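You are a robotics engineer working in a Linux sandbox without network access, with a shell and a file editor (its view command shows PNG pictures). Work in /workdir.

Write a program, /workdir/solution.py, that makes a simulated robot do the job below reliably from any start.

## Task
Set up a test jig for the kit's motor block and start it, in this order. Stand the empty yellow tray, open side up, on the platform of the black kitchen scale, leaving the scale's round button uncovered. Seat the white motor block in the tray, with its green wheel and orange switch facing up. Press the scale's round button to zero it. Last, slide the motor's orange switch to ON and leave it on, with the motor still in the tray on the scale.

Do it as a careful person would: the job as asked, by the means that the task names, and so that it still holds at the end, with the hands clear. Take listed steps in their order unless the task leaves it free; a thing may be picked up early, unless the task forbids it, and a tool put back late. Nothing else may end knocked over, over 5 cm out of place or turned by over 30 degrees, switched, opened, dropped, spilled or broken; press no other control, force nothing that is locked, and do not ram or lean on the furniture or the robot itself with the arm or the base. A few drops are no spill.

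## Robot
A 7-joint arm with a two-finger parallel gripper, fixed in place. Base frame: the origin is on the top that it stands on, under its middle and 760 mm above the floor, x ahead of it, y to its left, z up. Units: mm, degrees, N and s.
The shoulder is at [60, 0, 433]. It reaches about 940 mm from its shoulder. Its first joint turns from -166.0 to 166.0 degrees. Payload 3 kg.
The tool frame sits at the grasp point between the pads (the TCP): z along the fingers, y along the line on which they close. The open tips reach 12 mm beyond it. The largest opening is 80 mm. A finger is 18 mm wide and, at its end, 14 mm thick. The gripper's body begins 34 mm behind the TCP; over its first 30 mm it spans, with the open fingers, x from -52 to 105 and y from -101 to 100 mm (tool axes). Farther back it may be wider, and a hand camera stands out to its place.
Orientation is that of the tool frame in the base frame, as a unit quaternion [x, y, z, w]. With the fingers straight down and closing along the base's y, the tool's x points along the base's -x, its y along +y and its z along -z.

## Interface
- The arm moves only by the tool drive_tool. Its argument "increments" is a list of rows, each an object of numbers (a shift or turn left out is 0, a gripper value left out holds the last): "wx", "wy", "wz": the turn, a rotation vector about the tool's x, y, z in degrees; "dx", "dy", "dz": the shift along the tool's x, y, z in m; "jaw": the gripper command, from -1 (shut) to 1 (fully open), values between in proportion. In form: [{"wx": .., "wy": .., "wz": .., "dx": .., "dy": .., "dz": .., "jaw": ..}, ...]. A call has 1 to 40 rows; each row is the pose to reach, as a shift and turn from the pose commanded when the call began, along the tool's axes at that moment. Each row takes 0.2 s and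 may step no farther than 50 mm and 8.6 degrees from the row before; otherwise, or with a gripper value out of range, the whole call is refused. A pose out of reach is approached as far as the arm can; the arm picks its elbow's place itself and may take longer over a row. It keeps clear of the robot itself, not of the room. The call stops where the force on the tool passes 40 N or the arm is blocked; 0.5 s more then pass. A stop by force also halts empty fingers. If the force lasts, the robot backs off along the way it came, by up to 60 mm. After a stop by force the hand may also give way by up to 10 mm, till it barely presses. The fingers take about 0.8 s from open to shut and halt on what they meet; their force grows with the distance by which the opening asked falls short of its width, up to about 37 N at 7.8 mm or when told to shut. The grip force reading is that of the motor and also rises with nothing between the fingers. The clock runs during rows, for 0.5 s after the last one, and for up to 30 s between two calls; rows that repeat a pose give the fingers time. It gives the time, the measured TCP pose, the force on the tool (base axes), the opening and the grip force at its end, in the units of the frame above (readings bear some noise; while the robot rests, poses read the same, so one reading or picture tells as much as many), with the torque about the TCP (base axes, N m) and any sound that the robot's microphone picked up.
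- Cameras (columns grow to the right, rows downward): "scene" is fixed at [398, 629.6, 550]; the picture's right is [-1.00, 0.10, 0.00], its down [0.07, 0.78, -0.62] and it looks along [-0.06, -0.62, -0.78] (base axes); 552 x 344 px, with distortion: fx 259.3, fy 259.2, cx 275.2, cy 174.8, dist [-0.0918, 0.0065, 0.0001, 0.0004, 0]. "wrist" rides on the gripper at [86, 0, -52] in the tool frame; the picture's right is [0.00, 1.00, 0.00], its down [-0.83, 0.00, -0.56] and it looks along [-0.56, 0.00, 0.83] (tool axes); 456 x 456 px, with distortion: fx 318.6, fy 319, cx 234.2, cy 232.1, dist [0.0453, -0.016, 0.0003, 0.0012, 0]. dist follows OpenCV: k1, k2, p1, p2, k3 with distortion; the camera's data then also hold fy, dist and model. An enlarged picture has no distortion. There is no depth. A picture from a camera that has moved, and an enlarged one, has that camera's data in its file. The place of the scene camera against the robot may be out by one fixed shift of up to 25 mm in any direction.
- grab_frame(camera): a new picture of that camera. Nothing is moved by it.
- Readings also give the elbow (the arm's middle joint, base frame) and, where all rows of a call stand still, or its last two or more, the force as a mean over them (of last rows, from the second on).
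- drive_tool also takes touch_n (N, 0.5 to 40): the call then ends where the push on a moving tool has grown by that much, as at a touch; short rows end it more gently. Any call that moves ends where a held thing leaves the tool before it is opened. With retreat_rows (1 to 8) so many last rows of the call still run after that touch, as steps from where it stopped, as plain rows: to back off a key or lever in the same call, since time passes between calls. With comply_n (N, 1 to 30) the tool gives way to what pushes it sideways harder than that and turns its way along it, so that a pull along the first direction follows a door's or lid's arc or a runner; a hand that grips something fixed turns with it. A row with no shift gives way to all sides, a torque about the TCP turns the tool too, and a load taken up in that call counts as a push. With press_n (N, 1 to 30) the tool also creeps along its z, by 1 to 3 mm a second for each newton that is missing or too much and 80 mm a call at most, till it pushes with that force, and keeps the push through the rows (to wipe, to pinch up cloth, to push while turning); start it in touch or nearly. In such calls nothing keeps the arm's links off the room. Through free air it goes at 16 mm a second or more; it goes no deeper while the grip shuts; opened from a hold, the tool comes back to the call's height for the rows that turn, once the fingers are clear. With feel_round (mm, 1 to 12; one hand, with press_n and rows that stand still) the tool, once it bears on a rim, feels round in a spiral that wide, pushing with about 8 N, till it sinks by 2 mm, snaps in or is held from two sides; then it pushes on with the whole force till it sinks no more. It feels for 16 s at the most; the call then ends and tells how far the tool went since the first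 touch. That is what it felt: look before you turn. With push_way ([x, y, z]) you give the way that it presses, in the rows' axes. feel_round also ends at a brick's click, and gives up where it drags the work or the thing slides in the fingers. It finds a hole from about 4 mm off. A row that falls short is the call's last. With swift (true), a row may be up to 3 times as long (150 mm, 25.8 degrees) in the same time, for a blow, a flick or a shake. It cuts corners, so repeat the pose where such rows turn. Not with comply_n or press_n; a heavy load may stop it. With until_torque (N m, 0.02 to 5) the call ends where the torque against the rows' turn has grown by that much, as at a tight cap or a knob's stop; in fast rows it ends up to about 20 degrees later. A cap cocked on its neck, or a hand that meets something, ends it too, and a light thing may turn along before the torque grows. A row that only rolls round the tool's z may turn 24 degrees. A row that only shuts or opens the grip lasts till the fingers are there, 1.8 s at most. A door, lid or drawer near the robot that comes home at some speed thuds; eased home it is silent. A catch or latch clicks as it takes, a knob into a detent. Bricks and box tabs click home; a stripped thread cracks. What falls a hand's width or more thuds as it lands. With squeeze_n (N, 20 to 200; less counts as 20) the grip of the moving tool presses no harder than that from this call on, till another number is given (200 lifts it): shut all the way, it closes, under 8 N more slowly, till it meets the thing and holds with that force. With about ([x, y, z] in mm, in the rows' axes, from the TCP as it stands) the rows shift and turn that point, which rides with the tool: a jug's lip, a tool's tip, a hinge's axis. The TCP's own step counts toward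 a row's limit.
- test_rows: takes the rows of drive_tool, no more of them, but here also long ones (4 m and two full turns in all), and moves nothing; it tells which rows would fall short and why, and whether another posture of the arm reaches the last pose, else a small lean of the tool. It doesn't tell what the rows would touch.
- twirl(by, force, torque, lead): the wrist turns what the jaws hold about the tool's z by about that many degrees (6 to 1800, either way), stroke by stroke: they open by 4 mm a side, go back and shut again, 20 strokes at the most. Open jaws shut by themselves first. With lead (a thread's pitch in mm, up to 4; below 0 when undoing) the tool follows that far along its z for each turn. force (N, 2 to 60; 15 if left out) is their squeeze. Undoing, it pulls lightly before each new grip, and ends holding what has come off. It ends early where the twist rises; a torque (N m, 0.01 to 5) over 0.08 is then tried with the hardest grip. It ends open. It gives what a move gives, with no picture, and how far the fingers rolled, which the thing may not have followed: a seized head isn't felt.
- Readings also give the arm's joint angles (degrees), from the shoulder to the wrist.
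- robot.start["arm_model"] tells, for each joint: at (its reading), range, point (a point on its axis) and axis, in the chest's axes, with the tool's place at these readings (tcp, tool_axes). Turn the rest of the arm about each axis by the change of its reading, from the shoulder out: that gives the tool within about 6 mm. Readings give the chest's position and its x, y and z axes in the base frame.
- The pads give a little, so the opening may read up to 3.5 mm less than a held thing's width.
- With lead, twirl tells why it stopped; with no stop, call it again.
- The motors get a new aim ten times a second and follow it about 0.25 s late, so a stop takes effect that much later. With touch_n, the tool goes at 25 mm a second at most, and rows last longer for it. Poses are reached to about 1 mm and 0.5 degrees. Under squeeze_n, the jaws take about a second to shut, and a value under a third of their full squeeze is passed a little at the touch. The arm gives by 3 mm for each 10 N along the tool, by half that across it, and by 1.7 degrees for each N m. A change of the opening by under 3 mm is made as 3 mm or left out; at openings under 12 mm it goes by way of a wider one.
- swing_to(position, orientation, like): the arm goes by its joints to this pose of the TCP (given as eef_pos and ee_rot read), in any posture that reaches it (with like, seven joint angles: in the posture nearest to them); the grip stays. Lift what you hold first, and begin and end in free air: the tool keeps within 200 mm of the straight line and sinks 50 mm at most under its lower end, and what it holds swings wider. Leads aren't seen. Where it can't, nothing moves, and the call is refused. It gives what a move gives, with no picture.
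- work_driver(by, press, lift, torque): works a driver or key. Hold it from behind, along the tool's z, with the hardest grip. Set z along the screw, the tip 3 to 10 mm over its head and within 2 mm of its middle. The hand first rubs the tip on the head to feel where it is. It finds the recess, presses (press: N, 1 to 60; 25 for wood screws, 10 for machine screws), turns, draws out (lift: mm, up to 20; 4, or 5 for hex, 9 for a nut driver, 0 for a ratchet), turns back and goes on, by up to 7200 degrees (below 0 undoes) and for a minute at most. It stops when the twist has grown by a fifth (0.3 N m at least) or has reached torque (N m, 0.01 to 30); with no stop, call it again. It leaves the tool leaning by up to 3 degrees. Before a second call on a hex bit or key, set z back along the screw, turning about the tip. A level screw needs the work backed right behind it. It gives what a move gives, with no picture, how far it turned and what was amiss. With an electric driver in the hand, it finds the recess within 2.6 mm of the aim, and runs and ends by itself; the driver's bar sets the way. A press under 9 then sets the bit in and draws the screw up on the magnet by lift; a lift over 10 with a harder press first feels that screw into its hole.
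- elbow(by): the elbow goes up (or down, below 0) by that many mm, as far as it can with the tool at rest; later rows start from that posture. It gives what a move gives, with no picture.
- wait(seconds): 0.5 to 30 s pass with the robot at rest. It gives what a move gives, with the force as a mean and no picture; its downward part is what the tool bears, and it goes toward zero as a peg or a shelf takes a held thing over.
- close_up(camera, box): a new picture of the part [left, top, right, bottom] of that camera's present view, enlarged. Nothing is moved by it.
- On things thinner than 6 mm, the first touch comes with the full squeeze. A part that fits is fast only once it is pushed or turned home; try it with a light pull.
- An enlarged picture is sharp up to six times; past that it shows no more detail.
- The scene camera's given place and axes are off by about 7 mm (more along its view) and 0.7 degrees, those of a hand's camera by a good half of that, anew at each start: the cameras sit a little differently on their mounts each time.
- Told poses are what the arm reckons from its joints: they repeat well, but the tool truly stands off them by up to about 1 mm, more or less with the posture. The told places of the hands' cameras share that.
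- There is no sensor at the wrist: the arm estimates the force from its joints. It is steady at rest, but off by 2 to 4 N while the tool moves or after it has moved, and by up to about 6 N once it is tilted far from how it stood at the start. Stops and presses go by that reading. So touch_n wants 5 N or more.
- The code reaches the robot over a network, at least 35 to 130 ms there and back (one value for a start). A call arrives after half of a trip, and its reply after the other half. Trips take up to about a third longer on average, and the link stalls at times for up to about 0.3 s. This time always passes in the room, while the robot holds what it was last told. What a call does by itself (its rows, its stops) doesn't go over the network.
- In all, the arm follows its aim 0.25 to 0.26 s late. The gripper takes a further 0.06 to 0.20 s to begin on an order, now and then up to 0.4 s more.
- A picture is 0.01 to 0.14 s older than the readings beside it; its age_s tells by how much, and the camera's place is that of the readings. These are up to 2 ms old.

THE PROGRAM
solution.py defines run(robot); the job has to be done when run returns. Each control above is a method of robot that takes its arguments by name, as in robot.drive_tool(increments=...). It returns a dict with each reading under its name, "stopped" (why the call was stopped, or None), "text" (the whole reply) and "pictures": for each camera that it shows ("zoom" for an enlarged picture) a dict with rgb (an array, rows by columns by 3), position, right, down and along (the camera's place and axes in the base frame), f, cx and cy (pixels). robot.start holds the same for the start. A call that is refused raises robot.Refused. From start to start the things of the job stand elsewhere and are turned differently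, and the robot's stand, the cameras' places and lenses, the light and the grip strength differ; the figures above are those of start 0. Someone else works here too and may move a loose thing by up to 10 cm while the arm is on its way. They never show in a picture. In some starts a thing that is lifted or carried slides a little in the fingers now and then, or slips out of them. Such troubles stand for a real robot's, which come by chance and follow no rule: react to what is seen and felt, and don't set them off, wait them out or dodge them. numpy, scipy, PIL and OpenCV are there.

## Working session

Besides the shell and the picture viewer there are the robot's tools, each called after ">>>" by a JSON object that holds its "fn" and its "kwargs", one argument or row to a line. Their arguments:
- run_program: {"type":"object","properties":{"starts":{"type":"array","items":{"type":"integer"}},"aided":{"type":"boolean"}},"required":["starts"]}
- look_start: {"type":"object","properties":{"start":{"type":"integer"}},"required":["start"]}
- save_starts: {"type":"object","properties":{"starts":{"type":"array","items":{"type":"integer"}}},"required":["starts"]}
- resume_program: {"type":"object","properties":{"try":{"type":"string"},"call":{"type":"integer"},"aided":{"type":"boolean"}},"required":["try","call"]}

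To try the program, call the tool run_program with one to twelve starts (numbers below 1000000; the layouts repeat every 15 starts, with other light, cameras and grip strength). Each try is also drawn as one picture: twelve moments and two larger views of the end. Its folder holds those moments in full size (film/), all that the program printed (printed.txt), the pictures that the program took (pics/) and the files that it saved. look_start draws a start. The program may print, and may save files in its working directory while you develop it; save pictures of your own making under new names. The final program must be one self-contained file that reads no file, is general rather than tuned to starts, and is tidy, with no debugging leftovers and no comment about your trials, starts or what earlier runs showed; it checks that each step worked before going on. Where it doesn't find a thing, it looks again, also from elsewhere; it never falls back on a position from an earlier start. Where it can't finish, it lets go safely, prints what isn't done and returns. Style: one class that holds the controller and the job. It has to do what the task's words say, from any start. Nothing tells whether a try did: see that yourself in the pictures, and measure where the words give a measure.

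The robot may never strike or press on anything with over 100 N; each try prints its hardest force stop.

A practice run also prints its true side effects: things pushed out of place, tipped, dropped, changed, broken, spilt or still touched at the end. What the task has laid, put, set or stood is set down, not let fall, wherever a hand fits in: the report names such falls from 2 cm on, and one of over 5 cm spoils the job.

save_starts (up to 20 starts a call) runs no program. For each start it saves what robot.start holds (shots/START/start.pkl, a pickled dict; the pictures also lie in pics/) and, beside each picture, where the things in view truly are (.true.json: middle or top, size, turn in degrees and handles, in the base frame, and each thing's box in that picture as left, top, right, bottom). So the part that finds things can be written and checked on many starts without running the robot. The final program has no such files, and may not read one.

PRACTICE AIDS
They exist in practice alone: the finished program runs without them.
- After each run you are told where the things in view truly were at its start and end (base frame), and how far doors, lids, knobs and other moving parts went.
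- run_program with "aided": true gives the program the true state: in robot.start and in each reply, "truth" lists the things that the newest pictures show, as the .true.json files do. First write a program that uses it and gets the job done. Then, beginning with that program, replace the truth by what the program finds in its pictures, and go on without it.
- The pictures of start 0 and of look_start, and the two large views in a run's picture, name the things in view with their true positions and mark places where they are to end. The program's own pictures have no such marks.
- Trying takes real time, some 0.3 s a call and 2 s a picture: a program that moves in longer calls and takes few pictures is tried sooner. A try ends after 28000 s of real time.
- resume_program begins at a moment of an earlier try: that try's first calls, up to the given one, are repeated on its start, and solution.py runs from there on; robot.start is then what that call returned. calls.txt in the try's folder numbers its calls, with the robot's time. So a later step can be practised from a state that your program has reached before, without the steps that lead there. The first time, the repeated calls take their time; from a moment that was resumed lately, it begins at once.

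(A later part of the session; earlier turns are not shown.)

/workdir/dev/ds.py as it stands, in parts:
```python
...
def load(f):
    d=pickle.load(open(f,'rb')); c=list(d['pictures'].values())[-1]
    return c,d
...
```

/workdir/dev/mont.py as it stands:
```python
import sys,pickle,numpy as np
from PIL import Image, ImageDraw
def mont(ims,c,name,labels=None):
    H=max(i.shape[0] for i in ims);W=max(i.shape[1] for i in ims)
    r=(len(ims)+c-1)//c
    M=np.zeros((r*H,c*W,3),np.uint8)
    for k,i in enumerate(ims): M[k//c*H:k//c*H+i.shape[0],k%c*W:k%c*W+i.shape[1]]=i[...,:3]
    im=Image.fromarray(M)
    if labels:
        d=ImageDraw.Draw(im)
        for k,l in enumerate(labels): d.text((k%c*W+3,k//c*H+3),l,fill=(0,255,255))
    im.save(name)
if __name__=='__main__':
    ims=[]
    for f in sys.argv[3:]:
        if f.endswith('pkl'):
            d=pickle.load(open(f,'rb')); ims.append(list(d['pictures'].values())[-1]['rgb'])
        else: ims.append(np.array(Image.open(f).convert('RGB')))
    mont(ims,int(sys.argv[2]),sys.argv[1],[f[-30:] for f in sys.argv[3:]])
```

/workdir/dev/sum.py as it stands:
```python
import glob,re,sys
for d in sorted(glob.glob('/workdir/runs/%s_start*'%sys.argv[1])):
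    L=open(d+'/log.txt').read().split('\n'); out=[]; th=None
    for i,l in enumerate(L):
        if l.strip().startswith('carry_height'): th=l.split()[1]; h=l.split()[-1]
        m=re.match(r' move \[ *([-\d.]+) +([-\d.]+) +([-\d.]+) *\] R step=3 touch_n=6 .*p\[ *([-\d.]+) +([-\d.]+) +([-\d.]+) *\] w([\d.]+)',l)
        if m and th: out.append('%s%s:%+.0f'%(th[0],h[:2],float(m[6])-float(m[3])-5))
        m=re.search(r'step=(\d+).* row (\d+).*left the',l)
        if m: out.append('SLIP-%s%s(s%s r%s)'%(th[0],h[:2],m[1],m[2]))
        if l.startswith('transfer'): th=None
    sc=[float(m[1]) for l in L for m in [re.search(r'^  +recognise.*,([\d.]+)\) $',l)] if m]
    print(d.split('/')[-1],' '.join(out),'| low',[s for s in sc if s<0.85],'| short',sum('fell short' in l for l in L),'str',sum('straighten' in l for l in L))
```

>>> {"fn": "run_program", "kwargs": {
  "starts": [72,73,74,75,76,77,78,79,80,81,82,83]
}}

```text
start 72: the program ran to its end; ended at 121 s after 83 calls; force stops 0; side effects: none; picture: runs/016_start72/film.png
truly, at the start (base frame, mm): spares tray middle [495.0, 424.0, 14.0], turned -45.0 degrees; kitchen scale pan top [345.0, 291.0, 18.0], turned -135.0 degrees; kit motor middle [521.0, 613.0, 16.0], turned 17.0 degrees; spares tray top [495.0, 424.0, 4.0], turned -45.0 degrees; kitchen scale tare button middle [233.0, 326.0, 19.0], slid to -0.0 (shut 0.0, open 2.0); motor switch middle [494.0, 605.0, 36.0], slid to 0.0 (shut 0.0, open 12.0); kitchen scale middle [332.0, 304.0, 9.0], turned -135.0 degrees; wing section front right panel middle [336.0, 95.0, 4.0], turned -160.0 degrees; wing section front left panel middle [419.0, 126.0, 4.0], turned -160.0 degrees; wing section slot beam middle [341.0, 80.0, 4.0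], turned -160.0 degrees; wing section middle panel middle [427.0, 103.0, 4.0], turned -160.0 degrees; wing section end beam middle [302.0, 49.0, 4.0], turned -70.0 degrees; wing section back right panel middle [355.0, 43.0, 4.0], turned -160.0 degrees; wing section back left panel middle [438.0, 73.0, 4.0], turned -160.0 degrees; short pin middle [433.0, 39.0, 2.0], turned -157.0 degrees
truly, at the end (base frame, mm): spares tray middle [344.0, 293.0, 32.0], turned -135.0 degrees; kitchen scale pan top [345.0, 291.0, 18.0], turned -135.0 degrees; kit motor middle [347.0, 296.0, 38.0], turned 45.0 degrees; spares tray top [344.0, 293.0, 22.0], turned -135.0 degrees; kitchen scale tare button middle [233.0, 326.0, 19.0], slid to -0.0 (shut 0.0, open 2.0); motor switch middle [336.0, 285.0, 58.0], slid to 12.0 (shut 0.0, open 12.0); motor rotor middle [361.0, 310.0, 64.0], turned to 2191.4 degrees (shut 0.0, open 360.0); kitchen scale middle [332.0, 304.0, 9.0], turned -135.0 degrees; wing section front right panel middle [336.0, 95.0, 4.0], turned -160.0 degrees; wing section front left panel middle [419.0, 126.0, 4.0], turned -160.0 degrees; wing section slot beam middle [341.0, 80.0, 4.0], turned -160.0 degrees; wing section long pin middle [341.0, 80.0, 4.0], turned -70.0 degrees; wing section middle panel middle [427.0, 103.0, 4.0], turned -160.0 degrees; wing section end beam middle [302.0, 49.0, 4.0], turned -70.0 degrees; wing section back right panel middle [355.0, 43.0, 4.0], turned -160.0 degrees; wing section back left panel middle [438.0, 73.0, 4.0], turned -160.0 degrees
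truly, parts that move: kitchen scale tare button slides from 0 (shut) to 2 (open) mm: -0 at the start, -0 to 1.4 on the way, -0 at the end; motor switch slides from 0 (shut) to 12 (open) mm: 0 at the start, 0 to 12 on the way, 12 at the end; motor rotor turns from 0 (shut) to 360 (open) degrees: -0 at the start, -0 to 2191.4 on the way, 2191.4 at the end
Done: tray on the scale
The motor slipped out of the fingers.
Done: motor in the tray
Done: scale zeroed
Done: motor switched on

start 73: the program ran to its end; ended at 108 s after 68 calls; force stops 0; side effects: none; picture: runs/016_start73/film.png
truly, at the start (base frame, mm): spares tray middle [530.0, 460.0, 14.0], turned -45.0 degrees; kitchen scale pan top [380.0, 327.0, 18.0], turned -135.0 degrees; kit motor middle [624.0, 525.0, 16.0], turned -39.0 degrees; spares tray top [530.0, 460.0, 4.0], turned -45.0 degrees; kitchen scale tare button middle [268.0, 361.0, 19.0], slid to -0.0 (shut 0.0, open 2.0); motor switch middle [602.0, 543.0, 36.0], slid to 0.0 (shut 0.0, open 12.0); kitchen scale middle [368.0, 339.0, 9.0], turned -135.0 degrees
truly, at the end (base frame, mm): spares tray middle [383.0, 328.0, 32.0], turned -135.0 degrees; kitchen scale pan top [380.0, 327.0, 18.0], turned -135.0 degrees; kit motor middle [383.0, 328.0, 38.0], turned -134.0 degrees; spares tray top [383.0, 328.0, 22.0], turned -135.0 degrees; kitchen scale tare button middle [268.0, 361.0, 19.0], slid to -0.0 (shut 0.0, open 2.0); motor switch middle [394.0, 340.0, 58.0], slid to 12.0 (shut 0.0, open 12.0); motor rotor middle [369.0, 314.0, 64.0], turned to 2051.0 degrees (shut 0.0, open 360.0); kitchen scale middle [368.0, 339.0, 9.0], turned -135.0 degrees; wing section front left panel middle [454.0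, 161.0, 4.0], turned -160.0 degrees; wing section front right panel middle [371.0, 131.0, 4.0], turned -160.0 degrees; wing section slot beam middle [377.0, 116.0, 4.0], turned -160.0 degrees; wing section long pin middle [377.0, 116.0, 4.0], turned -70.0 degrees; wing section long pin middle [362.0, 110.0, 4.0], turned -70.0 degrees; wing section middle panel middle [462.0, 138.0, 4.0], turned -160.0 degrees; wing section end beam middle [337.0, 84.0, 4.0], turned -70.0 degrees; wing section back left panel middle [473.0, 108.0, 4.0], turned -160.0 degrees
truly, parts that move: kitchen scale tare button slides from 0 (shut) to 2 (open) mm: -0 at the start, -0 to 1.5 on the way, -0 at the end; motor switch slides from 0 (shut) to 12 (open) mm: 0 at the start, 0 to 12 on the way, 12 at the end; motor rotor turns from 0 (shut) to 360 (open) degrees: 0 at the start, 0 to 2051 on the way, 2051 at the end
Done: tray on the scale
Done: motor in the tray
Done: scale zeroed
Done: motor switched on

start 74: the program ran to its end; ended at 157 s after 96 calls; force stops 0; side effects: none; picture: runs/016_start74/film.png
truly, at the start (base frame, mm): spares tray middle [505.0, 396.0, 14.0], turned 159.0 degrees; kitchen scale pan top [345.0, 291.0, 18.0], turned -135.0 degrees; kit motor middle [641.0, 610.0, 16.0], turned -121.0 degrees; spares tray top [505.0, 396.0, 4.0], turned 159.0 degrees; kitchen scale tare button middle [233.0, 326.0, 19.0], slid to -0.0 (shut 0.0, open 2.0); wing section left edge pin middle [467.0, 62.0, 4.0], turned -70.0 degrees; wing section back left panel middle [438.0, 73.0, 4.0], turned -160.0 degrees; short pin middle [433.0, 39.0, 2.0], turned -157.0 degrees; wing section right edge pin middle [422.0, 46.0, 4.0], turned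 -70.0 degrees; wing section middle panel middle [427.0, 103.0, 4.0], turned -160.0 degrees; large section short pin middle [538.0, -28.0, 4.0], turned -39.0 degrees; large section front beam middle [551.0, -18.0, 4.0], turned -129.0 degrees; large section long pin middle [556.0, -12.0, 4.0], turned 141.0 degrees; large section long pin middle [561.0, -6.0, 4.0], turned 141.0 degrees; large section long pin middle [566.0, 0.0, 4.0], turned 141.0 degrees; large section long pin middle [531.0, -43.0, 4.0], turned 141.0 degrees
truly, at the end (base frame, mm): spares tray middle [346.0, 290.0, 32.0], turned 45.0 degrees; kitchen scale pan top [345.0, 291.0, 18.0], turned -135.0 degrees; kit motor middle [344.0, 287.0, 38.0], turned -135.0 degrees; spares tray top [346.0, 290.0, 22.0], turned 45.0 degrees; kitchen scale tare button middle [233.0, 326.0, 19.0], slid to -0.0 (shut 0.0, open 2.0); motor switch middle [355.0, 299.0, 58.0], slid to 12.0 (shut 0.0, open 12.0); motor rotor middle [330.0, 273.0, 64.0], turned to 2015.0 degrees (shut 0.0, open 360.0); kitchen scale middle [332.0, 304.0, 9.0], turned -135.0 degrees; wing section front right panel middle [336.0, 95.0, 4.0], turned -160.0 degrees; wing section front left panel middle [419.0, 126.0, 4.0], turned -160.0 degrees; wing section slot beam middle [341.0, 80.0, 4.0], turned -160.0 degrees; wing section long pin middle [341.0, 80.0, 4.0], turned -70.0 degrees; wing section middle panel middle [427.0, 103.0, 4.0], turned -160.0 degrees; wing section end beam middle [302.0, 49.0, 4.0], turned -70.0 degrees; wing section back right panel middle [355.0, 43.0, 4.0], turned -160.0 degrees; wing section back left panel middle [438.0, 73.0, 4.0], turned -160.0 degrees
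truly, parts that move: kitchen scale tare button slides from 0 (shut) to 2 (open) mm: -0 at the start, -0 to 1.5 on the way, -0 at the end; motor switch slides from 0 (shut) to 12 (open) mm: 0 at the start, 0 to 12 on the way, 12 at the end; motor rotor turns from 0 (shut) to 360 (open) degrees: -0 at the start, -0 to 2015 on the way, 2015 at the end
The tray isn't where it was.
Done: tray on the scale
Done: motor in the tray
Done: scale zeroed
Done: motor switched on

start 75: the program ran to its end; ended at 152 s after 101 calls; force stops 0; side effects: none; picture: runs/016_start75/film.png
truly, at the start (base frame, mm): spares tray middle [463.0, 409.0, 14.0], turned 56.0 degrees; kitchen scale pan top [310.0, 256.0, 18.0], turned -135.0 degrees; kit motor middle [638.0, 587.0, 16.0], turned -58.0 degrees; spares tray top [463.0, 409.0, 4.0], turned 56.0 degrees; kitchen scale tare button middle [197.0, 291.0, 19.0], slid to -0.0 (shut 0.0, open 2.0); motor switch middle [623.0, 611.0, 36.0], slid to 0.0 (shut 0.0, open 12.0)
truly, at the end (base frame, mm): spares tray middle [311.0, 255.0, 32.0], turned 45.0 degrees; kitchen scale pan top [310.0, 256.0, 18.0], turned -135.0 degrees; kit motor middle [310.0, 255.0, 38.0], turned -134.0 degrees; spares tray top [311.0, 255.0, 22.0], turned 45.0 degrees; kitchen scale tare button middle [197.0, 291.0, 19.0], slid to -0.0 (shut 0.0, open 2.0); motor switch middle [321.0, 267.0, 58.0], slid to 12.0 (shut 0.0, open 12.0); motor rotor middle [296.0, 241.0, 64.0], turned to 1928.6 degrees (shut 0.0, open 360.0); kitchen scale middle [297.0, 269.0, 9.0], turned -135.0 degrees; wing section front left panel middle [383.0, 90.0, 4.0], turned -160.0 degrees; wing section front right panel middle [301.0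, 60.0, 4.0], turned -160.0 degrees; wing section slot beam middle [306.0, 45.0, 4.0], turned -160.0 degrees; wing section long pin middle [306.0, 45.0, 4.0], turned -70.0 degrees; wing section middle panel middle [392.0, 68.0, 4.0], turned -160.0 degrees; wing section long pin middle [291.0, 40.0, 4.0], turned -70.0 degrees; wing section back left panel middle [403.0, 38.0, 4.0], turned -160.0 degrees; wing section end beam middle [267.0, 14.0, 4.0], turned -70.0 degrees
truly, parts that move: kitchen scale tare button slides from 0 (shut) to 2 (open) mm: -0 at the start, -0 to 1.6 on the way, -0 at the end; motor switch slides from 0 (shut) to 12 (open) mm: 0 at the start, 0 to 12 on the way, 12 at the end; motor rotor turns from 0 (shut) to 360 (open) degrees: 0 at the start, 0 to 1928.6 on the way, 1928.6 at the end
Done: tray on the scale
The motor slipped out of the fingers.
Done: motor in the tray
Done: scale zeroed
Done: motor switched on

start 76: the program ran to its end; ended at 102 s after 70 calls; force stops 0; side effects: none; picture: runs/016_start76/film.png
truly, at the start (base frame, mm): spares tray middle [560.0, 446.0, 14.0], turned -163.0 degrees; kitchen scale pan top [380.0, 327.0, 18.0], turned -135.0 degrees; kit motor middle [447.0, 545.0, 16.0], turned -116.0 degrees; spares tray top [560.0, 446.0, 4.0], turned -163.0 degrees; kitchen scale tare button middle [268.0, 361.0, 19.0], slid to -0.0 (shut 0.0, open 2.0); motor switch middle [459.0, 570.0, 36.0], slid to 0.0 (shut 0.0, open 12.0); short pin middle [468.0, 74.0, 2.0], turned -157.0 degrees; wing section right edge pin middle [457.0, 81.0, 4.0], turned -70.0 degrees; large section short pin middle [543.0, -35.0, 4.0], turned -129.0 degrees; large section tee joiner middle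 [546.0, -32.0, 4.0], turned -39.0 degrees; pin pusher middle [357.0, -22.0, 5.0], turned -130.0 degrees; large section long pin middle [556.0, -20.0, 4.0], turned 141.0 degrees; wing section back right panel middle [391.0, 78.0, 4.0], turned -160.0 degrees; wing section left edge pin middle [503.0, 98.0, 4.0], turned -70.0 degrees; wing section back left panel middle [473.0, 108.0, 4.0], turned -160.0 degrees; large section long pin middle [566.0, -7.0, 4.0], turned 141.0 degrees
truly, at the end (base frame, mm): spares tray middle [381.0, 329.0, 32.0], turned -135.0 degrees; kitchen scale pan top [380.0, 327.0, 18.0], turned -135.0 degrees; kit motor middle [380.0, 326.0, 38.0], turned -135.0 degrees; spares tray top [381.0, 329.0, 22.0], turned -135.0 degrees; kitchen scale tare button middle [268.0, 361.0, 19.0], slid to -0.0 (shut 0.0, open 2.0); motor switch middle [391.0, 337.0, 58.0], slid to 12.0 (shut 0.0, open 12.0); motor rotor middle [366.0, 312.0, 64.0], turned to 3123.8 degrees (shut 0.0, open 360.0); kitchen scale middle [368.0, 339.0, 9.0], turned -135.0 degrees; wing section front right panel middle [371.0, 131.0, 4.0], turned -160.0 degrees; wing section front left panel middle [454.0, 161.0, 4.0], turned -160.0 degrees; wing section slot beam middle [377.0, 116.0, 4.0], turned -160.0 degrees; wing section long pin middle [377.0, 116.0, 4.0], turned -70.0 degrees; wing section middle panel middle [462.0, 138.0, 4.0], turned -160.0 degrees; wing section end beam middle [337.0, 84.0, 4.0], turned -70.0 degrees; wing section back right panel middle [391.0, 78.0, 4.0], turned -160.0 degrees; wing section back left panel middle [473.0, 108.0, 4.0], turned -160.0 degrees
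truly, parts that move: kitchen scale tare button slides from 0 (shut) to 2 (open) mm: -0 at the start, -0 to 1.5 on the way, -0 at the end; motor switch slides from 0 (shut) to 12 (open) mm: 0 at the start, 0 to 12 on the way, 12 at the end; motor rotor turns from 0 (shut) to 360 (open) degrees: -0 at the start, -0 to 3123.8 on the way, 3123.8 at the end
Done: tray on the scale
Done: motor in the tray
Done: scale zeroed
Done: motor switched on

start 77: the program ran to its end; ended at 129 s after 81 calls; force stops 0; side effects: none; picture: runs/016_start77/film.png
truly, at the start (base frame, mm): spares tray middle [472.0, 464.0, 14.0], turned 133.0 degrees; kitchen scale pan top [345.0, 291.0, 18.0], turned -135.0 degrees; kit motor middle [654.0, 554.0, 16.0], turned 175.0 degrees; spares tray top [472.0, 464.0, 4.0], turned 133.0 degrees; kitchen scale tare button middle [233.0, 326.0, 19.0], slid to -0.0 (shut 0.0, open 2.0); motor switch middle [682.0, 551.0, 36.0], slid to 0.0 (shut 0.0, open 12.0); kitchen scale middle [332.0, 304.0, 9.0], turned -135.0 degrees
truly, at the end (base frame, mm): spares tray middle [345.0, 292.0, 32.0], turned 45.0 degrees; kitchen scale pan top [345.0, 291.0, 18.0], turned -135.0 degrees; kit motor middle [347.0, 296.0, 38.0], turned 45.0 degrees; spares tray top [345.0, 292.0, 22.0], turned 45.0 degrees; kitchen scale tare button middle [233.0, 326.0, 19.0], slid to -0.0 (shut 0.0, open 2.0); motor switch middle [336.0, 285.0, 58.0], slid to 12.0 (shut 0.0, open 12.0); motor rotor middle [361.0, 311.0, 64.0], turned to 3170.6 degrees (shut 0.0, open 360.0); kitchen scale middle [332.0, 304.0, 9.0], turned -135.0 degrees; wing section front right panel middle [336.0, 95.0, 4.0], turned -160.0 degrees; wing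 section front left panel middle [419.0, 126.0, 4.0], turned -160.0 degrees; wing section slot beam middle [341.0, 80.0, 4.0], turned -160.0 degrees; wing section long pin middle [341.0, 80.0, 4.0], turned -70.0 degrees; wing section long pin middle [326.0, 75.0, 4.0], turned -70.0 degrees; wing section middle panel middle [427.0, 103.0, 4.0], turned -160.0 degrees; wing section end beam middle [302.0, 49.0, 4.0], turned -70.0 degrees; wing section back right panel middle [355.0, 43.0, 4.0], turned -160.0 degrees
truly, parts that move: kitchen scale tare button slides from 0 (shut) to 2 (open) mm: -0 at the start, -0 to 1.6 on the way, -0 at the end; motor switch slides from 0 (shut) to 12 (open) mm: 0 at the start, 0 to 12 on the way, 12 at the end; motor rotor turns from 0 (shut) to 360 (open) degrees: 0 at the start, 0 to 3170.6 on the way, 3170.6 at the end
Done: tray on the scale
Done: motor in the tray
Done: scale zeroed
Done: motor switched on

start 78: the program ran to its end; ended at 192 s after 99 calls; force stops 0; side effects: none; picture: runs/016_start78/film.png
truly, at the start (base frame, mm): spares tray middle [433.0, 412.0, 14.0], turned -72.0 degrees; kitchen scale pan top [310.0, 256.0, 18.0], turned -135.0 degrees; kit motor middle [586.0, 644.0, 16.0], turned -13.0 degrees; spares tray top [433.0, 412.0, 4.0], turned -72.0 degrees; kitchen scale tare button middle [197.0, 291.0, 19.0], slid to -0.0 (shut 0.0, open 2.0); motor switch middle [559.0, 650.0, 36.0], slid to 0.0 (shut 0.0, open 12.0); kitchen scale middle [297.0, 269.0, 9.0], turned -135.0 degrees
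truly, at the end (base frame, mm): spares tray middle [309.0, 256.0, 32.0], turned -135.0 degrees; kit motor middle [309.0, 256.0, 38.0], turned -134.0 degrees; spares tray top [309.0, 256.0, 22.0], turned -135.0 degrees; kitchen scale tare button middle [197.0, 291.0, 19.0], slid to -0.0 (shut 0.0, open 2.0); motor switch middle [320.0, 267.0, 58.0], slid to 12.0 (shut 0.0, open 12.0); motor rotor middle [295.0, 241.0, 64.0], turned to 1964.6 degrees (shut 0.0, open 360.0); kitchen scale middle [297.0, 269.0, 9.0], turned -135.0 degrees; wing section front left panel middle [383.0, 90.0, 4.0], turned -160.0 degrees; wing section front right panel middle [301.0, 60.0, 4.0], turned -160.0 degrees; wing section middle panel middle [392.0, 68.0, 4.0], turned -160.0 degrees; wing section slot beam middle [306.0, 45.0, 4.0], turned -160.0 degrees; wing section long pin middle [306.0, 45.0, 4.0], turned -70.0 degrees; wing section long pin middle [291.0, 40.0, 4.0], turned -70.0 degrees; wing section back left panel middle [403.0, 38.0, 4.0], turned -160.0 degrees; wing section end beam middle [267.0, 14.0, 4.0], turned -70.0 degrees; wing section back right panel middle [320.0, 7.0, 4.0], turned -160.0 degrees
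truly, parts that move: kitchen scale tare button slides from 0 (shut) to 2 (open) mm: -0 at the start, -0 to 1.6 on the way, -0 at the end; motor switch slides from 0 (shut) to 12 (open) mm: 0 at the start, 0 to 12 on the way, 12 at the end; motor rotor turns from 0 (shut) to 360 (open) degrees: -0 at the start, -0 to 1964.6 on the way, 1964.6 at the end
Done: tray on the scale
Done: motor in the tray
Done: scale zeroed
Done: motor switched on

start 79: the program ran to its end; ended at 128 s after 81 calls; force stops 0; side effects: none; picture: runs/016_start79/film.png
truly, at the start (base frame, mm): spares tray middle [634.0, 10.0, 14.0], turned -78.0 degrees; kitchen scale pan top [450.0, -38.0, 18.0], turned 180.0 degrees; kit motor middle [901.0, 11.0, 16.0], turned 156.0 degrees; spares tray top [634.0, 10.0, 4.0], turned -78.0 degrees; kitchen scale middle [450.0, -20.0, 9.0], turned 180.0 degrees
truly, at the end (base frame, mm): spares tray middle [451.0, -37.0, 32.0], turned 180.0 degrees; kitchen scale pan top [450.0, -38.0, 18.0], turned 180.0 degrees; kit motor middle [447.0, -35.0, 38.0], turned -180.0 degrees; spares tray top [451.0, -37.0, 22.0], turned 180.0 degrees; kitchen scale tare button middle [395.0, 66.0, 19.0], slid to -0.0 (shut 0.0, open 2.0); motor switch middle [463.0, -35.0, 58.0], slid to 12.0 (shut 0.0, open 12.0); motor rotor middle [427.0, -35.0, 64.0], turned to 1943.0 degrees (shut 0.0, open 360.0); kitchen scale middle [450.0, -20.0, 9.0], turned 180.0 degrees; wing section front right panel middle [305.0, -170.0, 4.0], turned 155.0 degrees; wing section front left panel middle [385.0, -207.0, 4.0], turned 155.0 degrees; wing section slot beam middle [298.0, -185.0, 4.0], turned 155.0 degrees; wing section long pin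 middle [298.0, -185.0, 4.0], turned -115.0 degrees; wing section long pin middle [284.0, -178.0, 4.0], turned -115.0 degrees; wing section middle panel middle [375.0, -229.0, 4.0], turned 155.0 degrees; wing section end beam middle [248.0, -179.0, 4.0], turned -115.0 degrees; wing section back right panel middle [281.0, -221.0, 4.0], turned 155.0 degrees
truly, parts that move: kitchen scale tare button slides from 0 (shut) to 2 (open) mm: -0 at the start, -0 to 1.6 on the way, -0 at the end; motor switch slides from 0 (shut) to 12 (open) mm: 0 at the start, 0 to 12 on the way, 12 at the end; motor rotor turns from 0 (shut) to 360 (open) degrees: -0 at the start, -0 to 1943 on the way, 1943 at the end
Done: tray on the scale
Done: motor in the tray
Done: scale zeroed
Done: motor switched on

start 80: the program ran to its end; ended at 142 s after 88 calls; force stops 0; side effects: none; picture: runs/016_start80/film.png
truly, at the start (base frame, mm): spares tray middle [479.0, 423.0, 14.0], turned -90.0 degrees; kitchen scale pan top [310.0, 256.0, 18.0], turned -135.0 degrees; kit motor middle [626.0, 557.0, 16.0], turned -179.0 degrees; spares tray top [479.0, 423.0, 4.0], turned -90.0 degrees; kitchen scale tare button middle [197.0, 291.0, 19.0], slid to -0.0 (shut 0.0, open 2.0); motor switch middle [654.0, 557.0, 36.0], slid to 0.0 (shut 0.0, open 12.0); kitchen scale middle [297.0, 269.0, 9.0], turned -135.0 degrees; wing section front right panel middle [301.0, 60.0, 4.0], turned -160.0 degrees; wing section slot beam middle [306.0, 45.0, 4.0], turned -160.0 degrees; wing section front left panel middle [383.0, 90.0, 4.0], turned -160.0 degrees
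truly, at the end (base frame, mm): spares tray middle [308.0, 258.0, 32.0], turned -135.0 degrees; kitchen scale pan top [310.0, 256.0, 18.0], turned -135.0 degrees; kit motor middle [307.0, 257.0, 38.0], turned -135.0 degrees; spares tray top [308.0, 258.0, 22.0], turned -135.0 degrees; kitchen scale tare button middle [197.0, 291.0, 19.0], slid to -0.0 (shut 0.0, open 2.0); motor switch middle [318.0, 269.0, 58.0], slid to 12.0 (shut 0.0, open 12.0); motor rotor middle [293.0, 243.0, 64.0], turned to 2173.4 degrees (shut 0.0, open 360.0); kitchen scale middle [297.0, 269.0, 9.0], turned -135.0 degrees; wing section front left panel middle [383.0, 90.0, 4.0], turned -160.0 degrees; wing section front right panel middle [301.0, 60.0, 4.0], turned -160.0 degrees; wing section slot beam middle [306.0, 45.0, 4.0], turned -160.0 degrees; wing section long pin middle [306.0, 45.0, 4.0], turned -70.0 degrees; wing section middle panel middle [392.0, 68.0, 4.0], turned -160.0 degrees; wing section back left panel middle [403.0, 38.0, 4.0], turned -160.0 degrees; wing section end beam middle [266.0, 14.0, 4.0], turned -70.0 degrees; wing section back right panel middle [320.0, 8.0, 4.0], turned -160.0 degrees
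truly, parts that move: kitchen scale tare button slides from 0 (shut) to 2 (open) mm: -0 at the start, -0 to 1.7 on the way, -0 at the end; motor switch slides from 0 (shut) to 12 (open) mm: 0 at the start, 0 to 12 on the way, 12 at the end; motor rotor turns from 0 (shut) to 360 (open) degrees: 0 at the start, 0 to 2173.4 on the way, 2173.4 at the end
The tray isn't where it was.
Done: tray on the scale
Done: motor in the tray
Done: scale zeroed
Done: motor switched on

start 81: the program ran to its end; ended at 101 s after 72 calls; force stops 0; side effects: none; picture: runs/016_start81/film.png
truly, at the start (base frame, mm): spares tray middle [557.0, 383.0, 14.0], turned -130.0 degrees; kitchen scale pan top [345.0, 291.0, 18.0], turned -135.0 degrees; kit motor middle [550.0, 550.0, 16.0], turned -44.0 degrees; spares tray top [557.0, 383.0, 4.0], turned -130.0 degrees; kitchen scale tare button middle [233.0, 326.0, 19.0], slid to -0.0 (shut 0.0, open 2.0); motor switch middle [530.0, 570.0, 36.0], slid to 0.0 (shut 0.0, open 12.0); kitchen scale middle [332.0, 304.0, 9.0], turned -135.0 degrees; wing section front left panel middle [419.0, 126.0, 4.0], turned -160.0 degrees; motor rotor middle [565.0, 536.0, 42.0], turned to 0.0 degrees (shut 0.0, open 360.0); wing section middle panel middle [427.0, 103.0, 4.0], turned -160.0 degrees; fifteen-hole beam middle [662.0, 263.0, 4.0], turned -175.0 degrees; wide panel middle [675.0, 324.0, 4.0], turned -90.0 degrees; wing section front right panel middle [336.0, 95.0, 4.0], turned -160.0 degrees; fifteen-hole beam middle [665.0, 255.0, 4.0], turned -175.0 degrees; wing section back left panel middle [438.0, 73.0, 4.0], turned -160.0 degrees; wing section slot beam middle [341.0, 80.0, 4.0], turned -160.0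 degrees
truly, at the end (base frame, mm): spares tray middle [346.0, 291.0, 32.0], turned -135.0 degrees; kitchen scale pan top [345.0, 291.0, 18.0], turned -135.0 degrees; kit motor middle [345.0, 290.0, 38.0], turned -135.0 degrees; spares tray top [346.0, 291.0, 22.0], turned -135.0 degrees; kitchen scale tare button middle [233.0, 326.0, 19.0], slid to -0.0 (shut 0.0, open 2.0); motor switch middle [356.0, 302.0, 58.0], slid to 11.9 (shut 0.0, open 12.0); motor rotor middle [330.0, 276.0, 64.0], turned to 1964.6 degrees (shut 0.0, open 360.0); kitchen scale middle [332.0, 304.0, 9.0], turned -135.0 degrees; wing section front left panel middle [419.0, 126.0, 4.0], turned -160.0 degrees; wing section front right panel middle [336.0, 95.0, 4.0], turned -160.0 degrees; wing section slot beam middle [341.0, 80.0, 4.0], turned -160.0 degrees; wing section long pin middle [341.0, 80.0, 4.0], turned -70.0 degrees; wing section middle panel middle [427.0, 103.0, 4.0], turned -160.0 degrees; wing section end beam middle [302.0, 49.0, 4.0], turned -70.0 degrees; wing section back left panel middle [438.0, 73.0, 4.0], turned -160.0 degrees; wing section back right panel middle [355.0, 43.0, 4.0], turned -160.0 degrees
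truly, parts that move: kitchen scale tare button slides from 0 (shut) to 2 (open) mm: -0 at the start, -0 to 1.5 on the way, -0 at the end; motor switch slides from 0 (shut) to 12 (open) mm: 0 at the start, 0 to 11.9 on the way, 11.9 at the end; motor rotor turns from 0 (shut) to 360 (open) degrees: 0 at the start, 0 to 1964.6 on the way, 1964.6 at the end
The tray isn't where it was.
Done: tray on the scale
Done: motor in the tray
Done: scale zeroed
Done: motor switched on

start 82: the program ran to its end; ended at 96 s after 65 calls; force stops 0; side effects: none; picture: runs/016_start82/film.png
truly, at the start (base frame, mm): spares tray middle [432.0, 443.0, 14.0], turned 142.0 degrees; kitchen scale pan top [345.0, 291.0, 18.0], turned -135.0 degrees; kit motor middle [519.0, 619.0, 16.0], turned -112.0 degrees; spares tray top [432.0, 443.0, 4.0], turned 142.0 degrees; kitchen scale tare button middle [233.0, 326.0, 19.0], slid to -0.0 (shut 0.0, open 2.0); motor switch middle [530.0, 645.0, 36.0], slid to 0.0 (shut 0.0, open 12.0); kitchen scale middle [332.0, 304.0, 9.0], turned -135.0 degrees; wing section front left panel middle [419.0, 126.0, 4.0], turned -160.0 degrees; wing section middle panel middle [427.0, 103.0, 4.0], turned -160.0 degrees; wing section back left panel middle [438.0, 73.0, 4.0], turned -160.0 degrees; wing section left edge pin middle [467.0, 62.0, 4.0], turned -70.0 degrees; fifteen-hole beam middle [662.0, 263.0, 4.0], turned -175.0 degrees; fifteen-hole beam middle [665.0, 255.0, 4.0], turned -175.0 degrees; wing section front right panel middle [336.0, 95.0, 4.0], turned -160.0 degrees; short pin middle [674.0, 218.0, 2.0], turned 164.0 degrees; short pin middle [670.0, 195.0, 2.0], turned 99.0 degrees
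truly, at the end (base frame, mm): spares tray middle [346.0, 292.0, 32.0], turned 45.0 degrees; kitchen scale pan top [345.0, 291.0, 18.0], turned -135.0 degrees; kit motor middle [348.0, 289.0, 38.0], turned -135.0 degrees; spares tray top [346.0, 292.0, 22.0], turned 45.0 degrees; kitchen scale tare button middle [233.0, 326.0, 19.0], slid to -0.0 (shut 0.0, open 2.0); motor switch middle [360.0, 301.0, 58.0], slid to 12.0 (shut 0.0, open 12.0); motor rotor middle [334.0, 275.0, 64.0], turned to 1986.2 degrees (shut 0.0, open 360.0); kitchen scale middle [332.0, 304.0, 9.0], turned -135.0 degrees; wing section front left panel middle [419.0, 126.0, 4.0], turned -160.0 degrees; wing section front right panel middle [336.0, 95.0, 4.0], turned -160.0 degrees; wing section slot beam middle [341.0, 80.0, 4.0], turned -160.0 degrees; wing section long pin middle [341.0, 80.0, 4.0], turned -70.0 degrees; wing section middle panel middle [427.0, 103.0, 4.0], turned -160.0 degrees; wing section end beam middle [302.0, 49.0, 4.0], turned -70.0 degrees; wing section back left panel middle [438.0, 73.0, 4.0], turned -160.0 degrees; wing section back right panel middle [355.0, 43.0, 4.0], turned -160.0 degrees
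truly, parts that move: kitchen scale tare button slides from 0 (shut) to 2 (open) mm: -0 at the start, -0 to 1.6 on the way, -0 at the end; motor switch slides from 0 (shut) to 12 (open) mm: 0 at the start, 0 to 12 on the way, 12 at the end; motor rotor turns from 0 (shut) to 360 (open) degrees: 0 at the start, 0 to 1986.2 on the way, 1986.2 at the end
Done: tray on the scale
Done: motor in the tray
Done: scale zeroed
Done: motor switched on

start 83: the program ran to its end; ended at 136 s after 86 calls; force stops 0; side effects: none; picture: runs/016_start83/film.png
truly, at the start (base frame, mm): spares tray middle [486.0, 441.0, 14.0], turned 131.0 degrees; kitchen scale pan top [345.0, 291.0, 18.0], turned -135.0 degrees; kit motor middle [556.0, 558.0, 16.0], turned 30.0 degrees; spares tray top [486.0, 441.0, 4.0], turned 131.0 degrees; kitchen scale tare button middle [233.0, 326.0, 19.0], slid to -0.0 (shut 0.0, open 2.0); motor switch middle [532.0, 544.0, 36.0], slid to 0.0 (shut 0.0, open 12.0)
truly, at the end (base frame, mm): spares tray middle [344.0, 290.0, 32.0], turned 45.0 degrees; kitchen scale pan top [345.0, 291.0, 18.0], turned -135.0 degrees; kit motor middle [346.0, 295.0, 38.0], turned 47.0 degrees; spares tray top [344.0, 290.0, 22.0], turned 45.0 degrees; kitchen scale tare button middle [233.0, 326.0, 19.0], slid to -0.0 (shut 0.0, open 2.0); motor switch middle [335.0, 283.0, 58.0], slid to 12.0 (shut 0.0, open 12.0); motor rotor middle [360.0, 310.0, 64.0], turned to 2069.0 degrees (shut 0.0, open 360.0); kitchen scale middle [332.0, 304.0, 9.0], turned -135.0 degrees; wing section front right panel middle [336.0, 95.0, 4.0], turned -160.0 degrees; wing section front left panel middle [419.0, 126.0, 4.0], turned -160.0 degrees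; wing section slot beam middle [341.0, 80.0, 4.0], turned -160.0 degrees; wing section long pin middle [341.0, 80.0, 4.0], turned -70.0 degrees; wing section long pin middle [326.0, 75.0, 4.0], turned -70.0 degrees; wing section middle panel middle [427.0, 103.0, 4.0], turned -160.0 degrees; wing section back right panel middle [355.0, 43.0, 4.0], turned -160.0 degrees; wing section back left panel middle [438.0, 73.0, 4.0], turned -160.0 degrees
truly, parts that move: kitchen scale tare button slides from 0 (shut) to 2 (open) mm: -0 at the start, -0 to 1.6 on the way, -0 at the end; motor switch slides from 0 (shut) to 12 (open) mm: 0 at the start, 0 to 12 on the way, 12 at the end; motor rotor turns from 0 (shut) to 360 (open) degrees: 0 at the start, 0 to 2069 on the way, 2069 at the end
Done: tray on the scale
The motor isn't where it was.
Done: motor in the tray
Done: scale zeroed
Done: motor switched on
```

```bash
cd /workdir; python3 dev/sum.py 016; cat dev/lg.sh; grep -v "snap" runs/016_start78/log.txt | cut -c1-200 | head -90
```

```text
016_start72 t38:+2 SLIP-m67(s10 r7) m67:+1 | low [] | short 0 str 0
016_start73 t67:+8 t67:+8 m67:-0 | low [] | short 0 str 0
016_start74 t38:+1 m29:+0 m67:+1 | low [] | short 0 str 1
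016_start75 t38:+8 t38:+7 m29:+1 SLIP-m67(s25 r9) m67:+0 | low [] | short 0 str 0
016_start76 t67:+6 t67:+6 m67:+1 | low [] | short 0 str 1
016_start77 t38:+1 m29:-0 m67:+0 | low [] | short 0 str 1
016_start78 t38:+1 m29:+0 m67:-0 | low [] | short 4 str 2
016_start79 t38:+1 m29:-0 m67:+0 | low [] | short 0 str 1
016_start80 t38:+0 m29:-0 m67:-0 | low [] | short 0 str 0
016_start81 t66:+0 m67:+0 | low [] | short 0 str 0
016_start82 t39:+0 m67:+1 | low [] | short 0 str 0
016_start83 t66:+0 m29:+0 m67:+1 | low [] | short 0 str 0
sed -E 's/ F\[[^]]*\]//; s/ +/ /g; s/choose (\w+) .* -> /choose \1 -> /; s/resting_places -> .*/resting_places/' /workdir/runs/$1/log.txt | grep -v 'snap\|measure'
recognise view tray [299.5 495.2   0. ] 400 rough=True -> ([428.3 419.6   5.2   0.3   0.1 108.1   0. ],1.00) 
recognise view scale [299.5 495.2   0. ] 400 rough=True -> ([293.2 275.4   3.9  -0.9  -0.  225.4   0. ],0.77) 
recognise view motor [299.5 495.2   0. ] 400 rough=True -> ([580.5 652.4   4.3  -0.    0.1 346.9   0. ],0.20) 
recognise view motor [299.5 495.2   0. ] 650 rough=True -> ([915.4 396.3   0.3   0.1   0.2 192.9  -1.2],0.56) 
   move [280.2 260.1 247.1] R opening=80 -> None | t8 p[280.3 259.8 247. ] w80.0 F[1.9 0.3 0.6] q[ 57  -9  -7 159  -2  42   1] 
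   recognise view scale [293.2 275.4   0. ] 170 -> ([289.7 269.3   4.9  -0.5   0.  225.1   0. ],1.00) 
  measure scale -> True 
 locate scale -> [289.7 269.3   4.9  -0.5   0.  225.1   0. ] 
 move [251.  302.3 202. ] R opening=80 -> None | t12 p[251.2 302.5 202.2] w80.0 F[-0.2 -2.5 -1.5] q[ 62   3   4 155 -46  42 -33] 
 move [317.  288.  176.7] R opening=80 -> None | t15 p[316.9 288.2 176.8] w80.0 F[-0.3 -1.  -0.3] q[  41    8    7  158   -4   13 -164] 
calibrate -> None [-6.1  1.2  6.5 -0.2 -0.1 -0.4 -0.1]
 move [830.9 357.2 150.3] R opening=80 -> None | t22 p[830.9 357.2 149.4] w80.0 F[ 0.  -0.3  2. ] q[ 39  74 -25  53  35  34 -14] 
 recognise view motor [915.4 396.3   0. ] 170 -> ([874.  338.9  44.9  12.  -40.2 266.1   0. ],0.38) 
 move [815.  349.8 197.8] R opening=80 -> None | t28 p[815.6 348.8 197.5] w80.0 F[ 0.  -0.7 -1.1] q[ 41  68 -29  56  35  47 -14] 
 recognise view motor [915.4 396.3   0. ] 170 -> ([884.4 338.   31.6   7.5 -18.4 298.1  -0. ],0.29) 
 move [922.2 381.6 195.7] R opening=80 -> fell short | t36 p[832.6 354.4 196.3] w80.0 F[ 1.6 -0.2 -0.2] q[ 31  83 -27  23  27  63 -19] 
 straighten [922.2 381.6 195.7] R -> None | t36 p[832.6 354.4 196.3] w80.0 F[ 1.6 -0.2 -0.2] q[ 31  83 -27  23  27  63 -19] 
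 move [922.2 381.6 195.7] R opening=80 -> fell short | t36 p[832.7 354.3 196.5] w80.0 F[ 1.5 -0.5 -0.8] q[ 31  83 -27  23  27  63 -20] 
 recognise view motor [915.4 396.3   0. ] 170 -> ([890.5 347.3  40.1  43.4 -35.3 287.4  -0. ],0.29) 
 move [851.3 373.1 182.8] R opening=80 -> None | t48 p[851.2 372.9 182.6] w80.0 F[ 0.1 -0.1  2. ] q[  26   70   -1   56   -8   18 -168] 
 recognise view motor [915.4 396.3   0. ] 170 -> ([941.8 414.6  21.6 -18.3 -19.4 136.2  -0. ],0.31) 
 move [792.  520.4 200. ] R opening=80 -> fell short | t57 p[833.2 422.3 188.8] w80.0 F[ 1.3 -2.6 -0.3] q[ 37  82 -20  30   6  43 -83] 
 straighten [792.  520.4 200. ] R -> None | t57 p[833.2 422.3 188.8] w80.0 F[ 1.3 -2.6 -0.3] q[ 37  82 -20  30   6  43 -83] 
 move [792.  520.4 200. ] R opening=80 -> fell short | t59 p[830.2 424.6 189.6] w80.0 F[ 0.  -0.9  0.1] q[ 36  85 -21  24   6  47 -77] 
 recognise view motor [915.4 396.3   0. ] 170 -> ([926.  409.8  21.8  37.9  29.4 329.1   0. ],0.32) 
measure motor -> False 
move [699.6 296.4 273.7] R opening=80 -> None | t68 p[698.9 297.4 273.9] w80.0 F[0.5 0.3 0.2] q[ 42  44 -24  78  17  69  -9] 
recognise view motor [749.5 319.5   0. ] 330 rough=True -> ([922.8 344.2   4.1  -0.1  -0.1 239.7  -0. ],0.30) 
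move [764.9  -1.8 273.7] R opening=80 -> None | t73 p[765.7  -1.1 274.2] w80.0 F[0.5 0.4 0. ] q[ 22  47 -31  77  23  71 -12] 
recognise view motor [819.9  -1.9   0. ] 330 rough=True -> ([873.3 212.4   1.3   0.1   0.  141.   -0. ],0.18) 
move [514.5 539.  273.7] R opening=80 -> None | t78 p[515.4 538.8 272.8] w80.0 F[ 1.6  0.  -1.2] q[ 62  44 -16  78  12  69  -6] 
recognise view motor [549.9 581.    0. ] 330 rough=True -> ([586.7 644.5   0.2   0.1   0.  347.6  -0. ],1.00) 
 move [559.5 611.3 174.3] R opening=80 -> None | t81 p[560.1 609.9 174.8] w80.0 F[ 0.4 -0.7 -0.1] q[ 59  63 -13  60  14  55  -5] 
 recognise view motor [586.7 644.5   0. ] 170 -> ([587.  643.3  -0.   -0.    0.  347.6  -0. ],1.00) 
measure motor -> True 
   move [404.6 392.7 245.2] R opening=80 -> None | t84 p[404.  392.7 244.3] w80.0 F[-0.4  1.  -1.6] q[ 68  16 -20 127   8  45  -6] 
   recognise view tray [428.3 419.6   0. ] 170 -> ([434.3 411.2   0.3  -0.   -0.  108.6   0. ],1.00) 
  measure tray -> True 
 locate tray -> [434.3 411.2   0.3  -0.   -0.  108.6   0. ] 
check_tray -> False 
choose tray [32] (([310.6 256.   17.6   0.    0.  225.5   0. ],0.00),([310.6 256.   17.6   0.    0.  405.5   0. ],0.00)) -> (([  0. -58.  23.],R,34,0.00),[310.6 256.   17.6   0.    0.  405.5   0. ]) 
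  move [489.2 429.7 133.3] R opening=34 -> None | t86 p[489.8 429.1 132.6] w34.3 F[ 1.2 -0.1  1.1] q[ 51  38  -6 112   7  31 -68] 
  follow tray view -> True [435.  410.9   0.3  -0.   -0.  108.5   0. ]
  move [490.  429.3  68.3] R step=20 -> None | t88 p[489.9 429.6  67.5] w34.3 F[0.3 0.  0.6] q[ 50  47  -5 109   9  25 -70] 
  follow tray view -> True [434.6 412.    0.5  -0.   -0.  108.7   0. ]
  move [489.6 430.6  23.5] R step=6 touch_n=7 -> None | t90 p[489.3 430.7  23.6] w34.3 F[0.2 0.5 0.8] q[ 50  53  -4 106   9  21 -69] 
  follow tray view -> True [434.7 414.    0.5  -0.   -0.  108.6   0. ]
  jaws 0 -> None | t92 p[489.1 430.8  23.7] w2.6 F[-0.2 -0.2 -0.2] q[ 50  53  -4 106   9  22 -70] 
 grasp tray ([  0. -58.  23.],R,34,0.00) -> True 
 carry_height tray [310.6 256.   17.6   0.    0.  405.5   0. ] -> 38.70 
 move [489.1 430.8  62.1] step=10 -> None | t93 p[489.7 430.4  62.4] w2.6 F[ 0.6 -0.8 -1.3] q[ 50  47  -4 109   8  24 -69] 
 move [351.9 215.4  61.7] R step=25 -> None | t96 p[350.4 216.   62. ] w2.6 F[-0.5 -0.4 -0.4] q[ 38  32   7 152  39  -5 -41] 
 follow scale view limit=8.00 -> True [298.1 267.5  -0.4  -0.    0.  225.6   0. ]
 move [351.9 215.4  35.6] R step=3 touch_n=6 -> stopped in row 9: the  the tool change | t99 p[351.9 216.   41.6] w2.6 F[1.1 0.6 1.4] q[ 36  37   8 150  38  -8 -41] 
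 jaws 24.00 -> None | t100 p[351.6 215.2  41.7] w23.6 F[ 0.8 -0.9  0.2] q[ 35  37   9 150  38  -9 -41] 
 move [351.6 215.2 115. ] step=20 -> None | t101 p[351.  216.1 114.8] w23.6 F[ 0.6 -0.8  0.1] q[ 51  20  -5 157  36   3 -36] 
transfer tray ([  0. -58.  23.],R,34,0.00) [310.6 256.   17.6   0.    0.  405.5   0. ] support=scale -> True 
   move [296.6 241.8 264.7] R opening=80 -> None | t103 p[297.2 241.3 264.7] w80.0 F[ 0.9 -0.5 -0.3] q[ 77 -14 -34 158 -12  46   9] 
   recognise view tray [310.6 256.   17.6] 170 -> ([309.  256.1  18.2   0.   -0.   46.    0. ],1.00) 
  measure tray -> True 
 locate tray -> [309.  256.1  18.2   0.   -0.   46.    0. ] 
 follow scale view -> True [296.9 268.1  -0.4  -0.    0.  225.4   0. ]
check_tray -> True 
  move [559.8 610.1 174.3] R opening=80 -> None | t106 p[558.9 610.7 175. ] w80.0 F[0.6 0.6 1.4] q[ 63  64 -21  59  23  56  -9] 
  recognise view motor [587.  643.3  -0. ] 170 -> ([588.1 643.8   0.1  -0.    0.  347.6  -0. ],1.00) 
 measure motor -> True 
locate motor -> [588.1 643.8   0.1  -0.    0.  347.6  -0. ] 
choose motor [36] (([309.  256.1  22.2   0.    0.   46.    0. ],0.00),([309.  256.1  22.2   0.    0.  226.    0. ],0.00)) -> None 
choose motor [11556] (([516.7 556.7   0.    0.    0.  347.6   0. ],0.0),([539.9 537.6   0.    0.    0.  347.6   0. ],0.17090106),([563.  518.6   0.    0.    0.  347.6   0. ],0.470901),([493.5 575.7   
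  move [578.4 645.9 135.7] R opening=80 -> None | t113 p[578.6 645.5 135.5] w80.0 F[-1.1 -0.8  0.7] q[ 71  71 -27  66 -24  24 -94] 
  follow motor view -> True [586.3 643.7   0.2  -0.   -0.  347.5  -0. ]
  move [576.5 645.8  70.9] R step=20 -> None | t114 p[576.6 646.4  71.4] w80.0 F[0.9 0.4 1.7] q[ 70  81 -29  56 -22  24 -92] 
  follow motor view -> True [586.2 643.7   0.3  -0.   -0.  347.5  -0. ]
  move [576.4 645.9  25.9] R step=6 touch_n=7 -> None | t117 p[575.9 646.1  25.7] w80.0 F[ 1.3 -0.7  0.5] q[ 67  91 -28  44 -21  28 -92] 
  follow motor view -> True [586.  644.3   0.2  -0.   -0.  347.6  -0. ]
  jaws 0 -> None | t119 p[575.4 646.   25.6] w50.0 F[-0.6 -1.   2. ] q[ 67  91 -28  44 -21  28 -92] 
 grasp motor ([-10.    0.   25.7],R,80,1.58) -> True 
 carry_height motor [516.7 556.7   0.    0.    0.  347.6   0. ] -> 29.00 
 move [575.4 646.   55. ] step=10 -> None | t120 p[575.5 644.9  54.3] w50.0 F[-1.8 -0.8  0.5] q[ 69  84 -28  53 -22  25 -92] 
 move [506.9 558.8  54.7] R step=25 -> None | t122 p[507.  559.5  55.2] w49.9 F[ 1.4 -0.1  0.2] q[ 87  71 -40  93 -26   5 -78] 
 move [506.9 558.8  20.7] R step=3 touch_n=6 -> stopped in row 12: then the tool chang | t125 p[507.9 558.9  26. ] w49.9 F[1.6 0.7 1.1] q[ 86  75 -39  90 -26   4 -77] 
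 jaws 80 -> None | t126 p[508.  558.9  26. ] w79.9 F[1.6 0.7 0.1] q[ 86  75 -39  90 -26   4 -77] 
 move [508.  558.9 115. ] step=20 -> None | t128 p[507.4 558.4 115.3] w79.9 F[ 0.  -2.3  0.6] q[ 88  62 -40  99 -29   6 -80] 
transfer motor ([-10.    0.   25.7],R,80,1.58) [516.7 556.7   0.    0.    0.  347.6   0. ] -> True 
  move [510.3 549.  179.9] R opening=80 -> None | t133 p[509.9 548.3 179.5] w79.9 F[ 0.7 -0.7 -1.2] q[ 68  54 -24  77  22  62 -11] 
  recognise view motor [516.7 556.7   0. ] 170 -> ([519.9 559.1   0.1   0.    0.   -2.2   0. ],1.00) 
 measure motor -> True 
locate motor -> [519.9 559.1   0.1   0.    0.   -2.2   0. ] 
choose motor [36] (([309.  256.1  22.2   0.    0.   46.    0. ],0.00),([309.  256.1  22.2   0.    0.  226.    0. ],0.00)) -> (([ 0.  0. 25.],R,76,0.00),[309.  256.1  22.2   0.    0.  226.    0. ]) 
  move [519.9 559.1 135.1] R opening=76 -> None | t138 p[520.6 559.2 134.9] w75.9 F[ 0.7 -0.2  0.1] q[  52   54   -1   80    2   46 -128] 
```

```bash
cd /workdir; grep -n -B2 -A2 "fell short" runs/015_start60/log.txt | cut -c1-220 | head -60
```

```text
21- snap -> view 
22- recognise view motor [990.8 388.3   0. ] 170 -> ([881.5 329.6  47.4   8.4 -37.5 273.6   0. ],0.35) 
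23: move [996.7 373.1 195.2] R opening=80 -> fell short | t36 p[872.8 336.3 169.6] w79.9 F[-0.4 -1.4 -2.6] q[ 25  86  -7  25   6  44 -14] 
24- straighten [996.7 373.1 195.2] R -> None | t36 p[872.8 336.3 169.6] w79.9 F[-0.4 -1.4 -2.6] q[ 25  86  -7  25   6  44 -14] 
25: move [996.7 373.1 195.2] R opening=80 -> fell short | t37 p[872.8 336.6 169.2] w79.9 F[-0.5 -0.9 -2.1] q[ 24  86  -7  25   6  43 -14] 
26- snap -> view 
27- recognise view motor [990.8 388.3   0. ] 170 -> ([906.9 321.5  48.1  20.5 -43.4 253.2   0. ],0.36) 
--
29- snap -> view 
30- recognise view motor [990.8 388.3   0. ] 170 -> ([945.  406.1  38.9  19.7  54.8 324.6   0. ],0.22) 
31: move [868.5 521.8 193.1] R opening=80 -> fell short | t55 p[901.  359.4 253.5] w79.9 F[ 1.3 -4.4 -3.5] q[  24   83   -3   23   -3   34 -170] 
32- straighten [868.5 521.8 193.1] R -> None | t55 p[901.  359.4 253.5] w79.9 F[ 1.3 -4.4 -3.5] q[  24   83   -3   23   -3   34 -170] 
33: move [868.5 521.8 193.1] R opening=80 -> fell short | t56 p[898.4 362.4 252. ] w79.9 F[ 0.8 -2.2 -3.1] q[  25   82   -4   26   -3   34 -164] 
34- snap -> view 
35- recognise view motor [990.8 388.3   0. ] 170 -> ([952.8 401.9  19.6 -11.3  13.9 126.4  -0. ],0.22) 
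```

```bash
cd /workdir; ls runs/016_start78/pics | head -30; python3 dev/mont.py /tmp/m.png 3 $(ls runs/016_start78/pics/*scene*.png | head -1) $(ls runs/016_start78/pics/*wrist*.png | sed -n '5p;6p;8p;10p;12p'); python3 - <<'E'
import json,glob
seen={}
for f in glob.glob('/workdir/shots/*/pics/*.true.json')+glob.glob('/workdir/shots/*/*.true.json'):
    d=json.load(open(f))
    d=d if isinstance(d,list) else d.get('things',d)
    for t in d:
        if 'size' in t: 
            p=t.get('middle') or t.get('top')
            top=p[2]+(t['size'][2]/2 if 'middle' in t else 0)
            if top>25: seen.setdefault(t['name'],set()).add((round(top),tuple(t['size'])))
for k,v in seen.items(): print(k,sorted(v)[-1:])
E
```

```text
000_scene.json
000_scene.png
000_wrist.json
000_wrist.png
003_wrist.json
003_wrist.png
005_wrist.json
005_wrist.png
008_wrist.json
008_wrist.png
011_wrist.json
011_wrist.png
014_wrist.json
014_wrist.png
019_wrist.json
019_wrist.png
022_wrist.json
022_wrist.png
027_wrist.json
027_wrist.png
030_wrist.json
030_wrist.png
032_wrist.json
032_wrist.png
035_wrist.json
035_wrist.png
037_wrist.json
037_wrist.png
040_wrist.json
040_wrist.pngTraceback (most recent call last):
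  File "<stdin>", line 9, in <module>
TypeError: 'NoneType' object is not subscriptable
```

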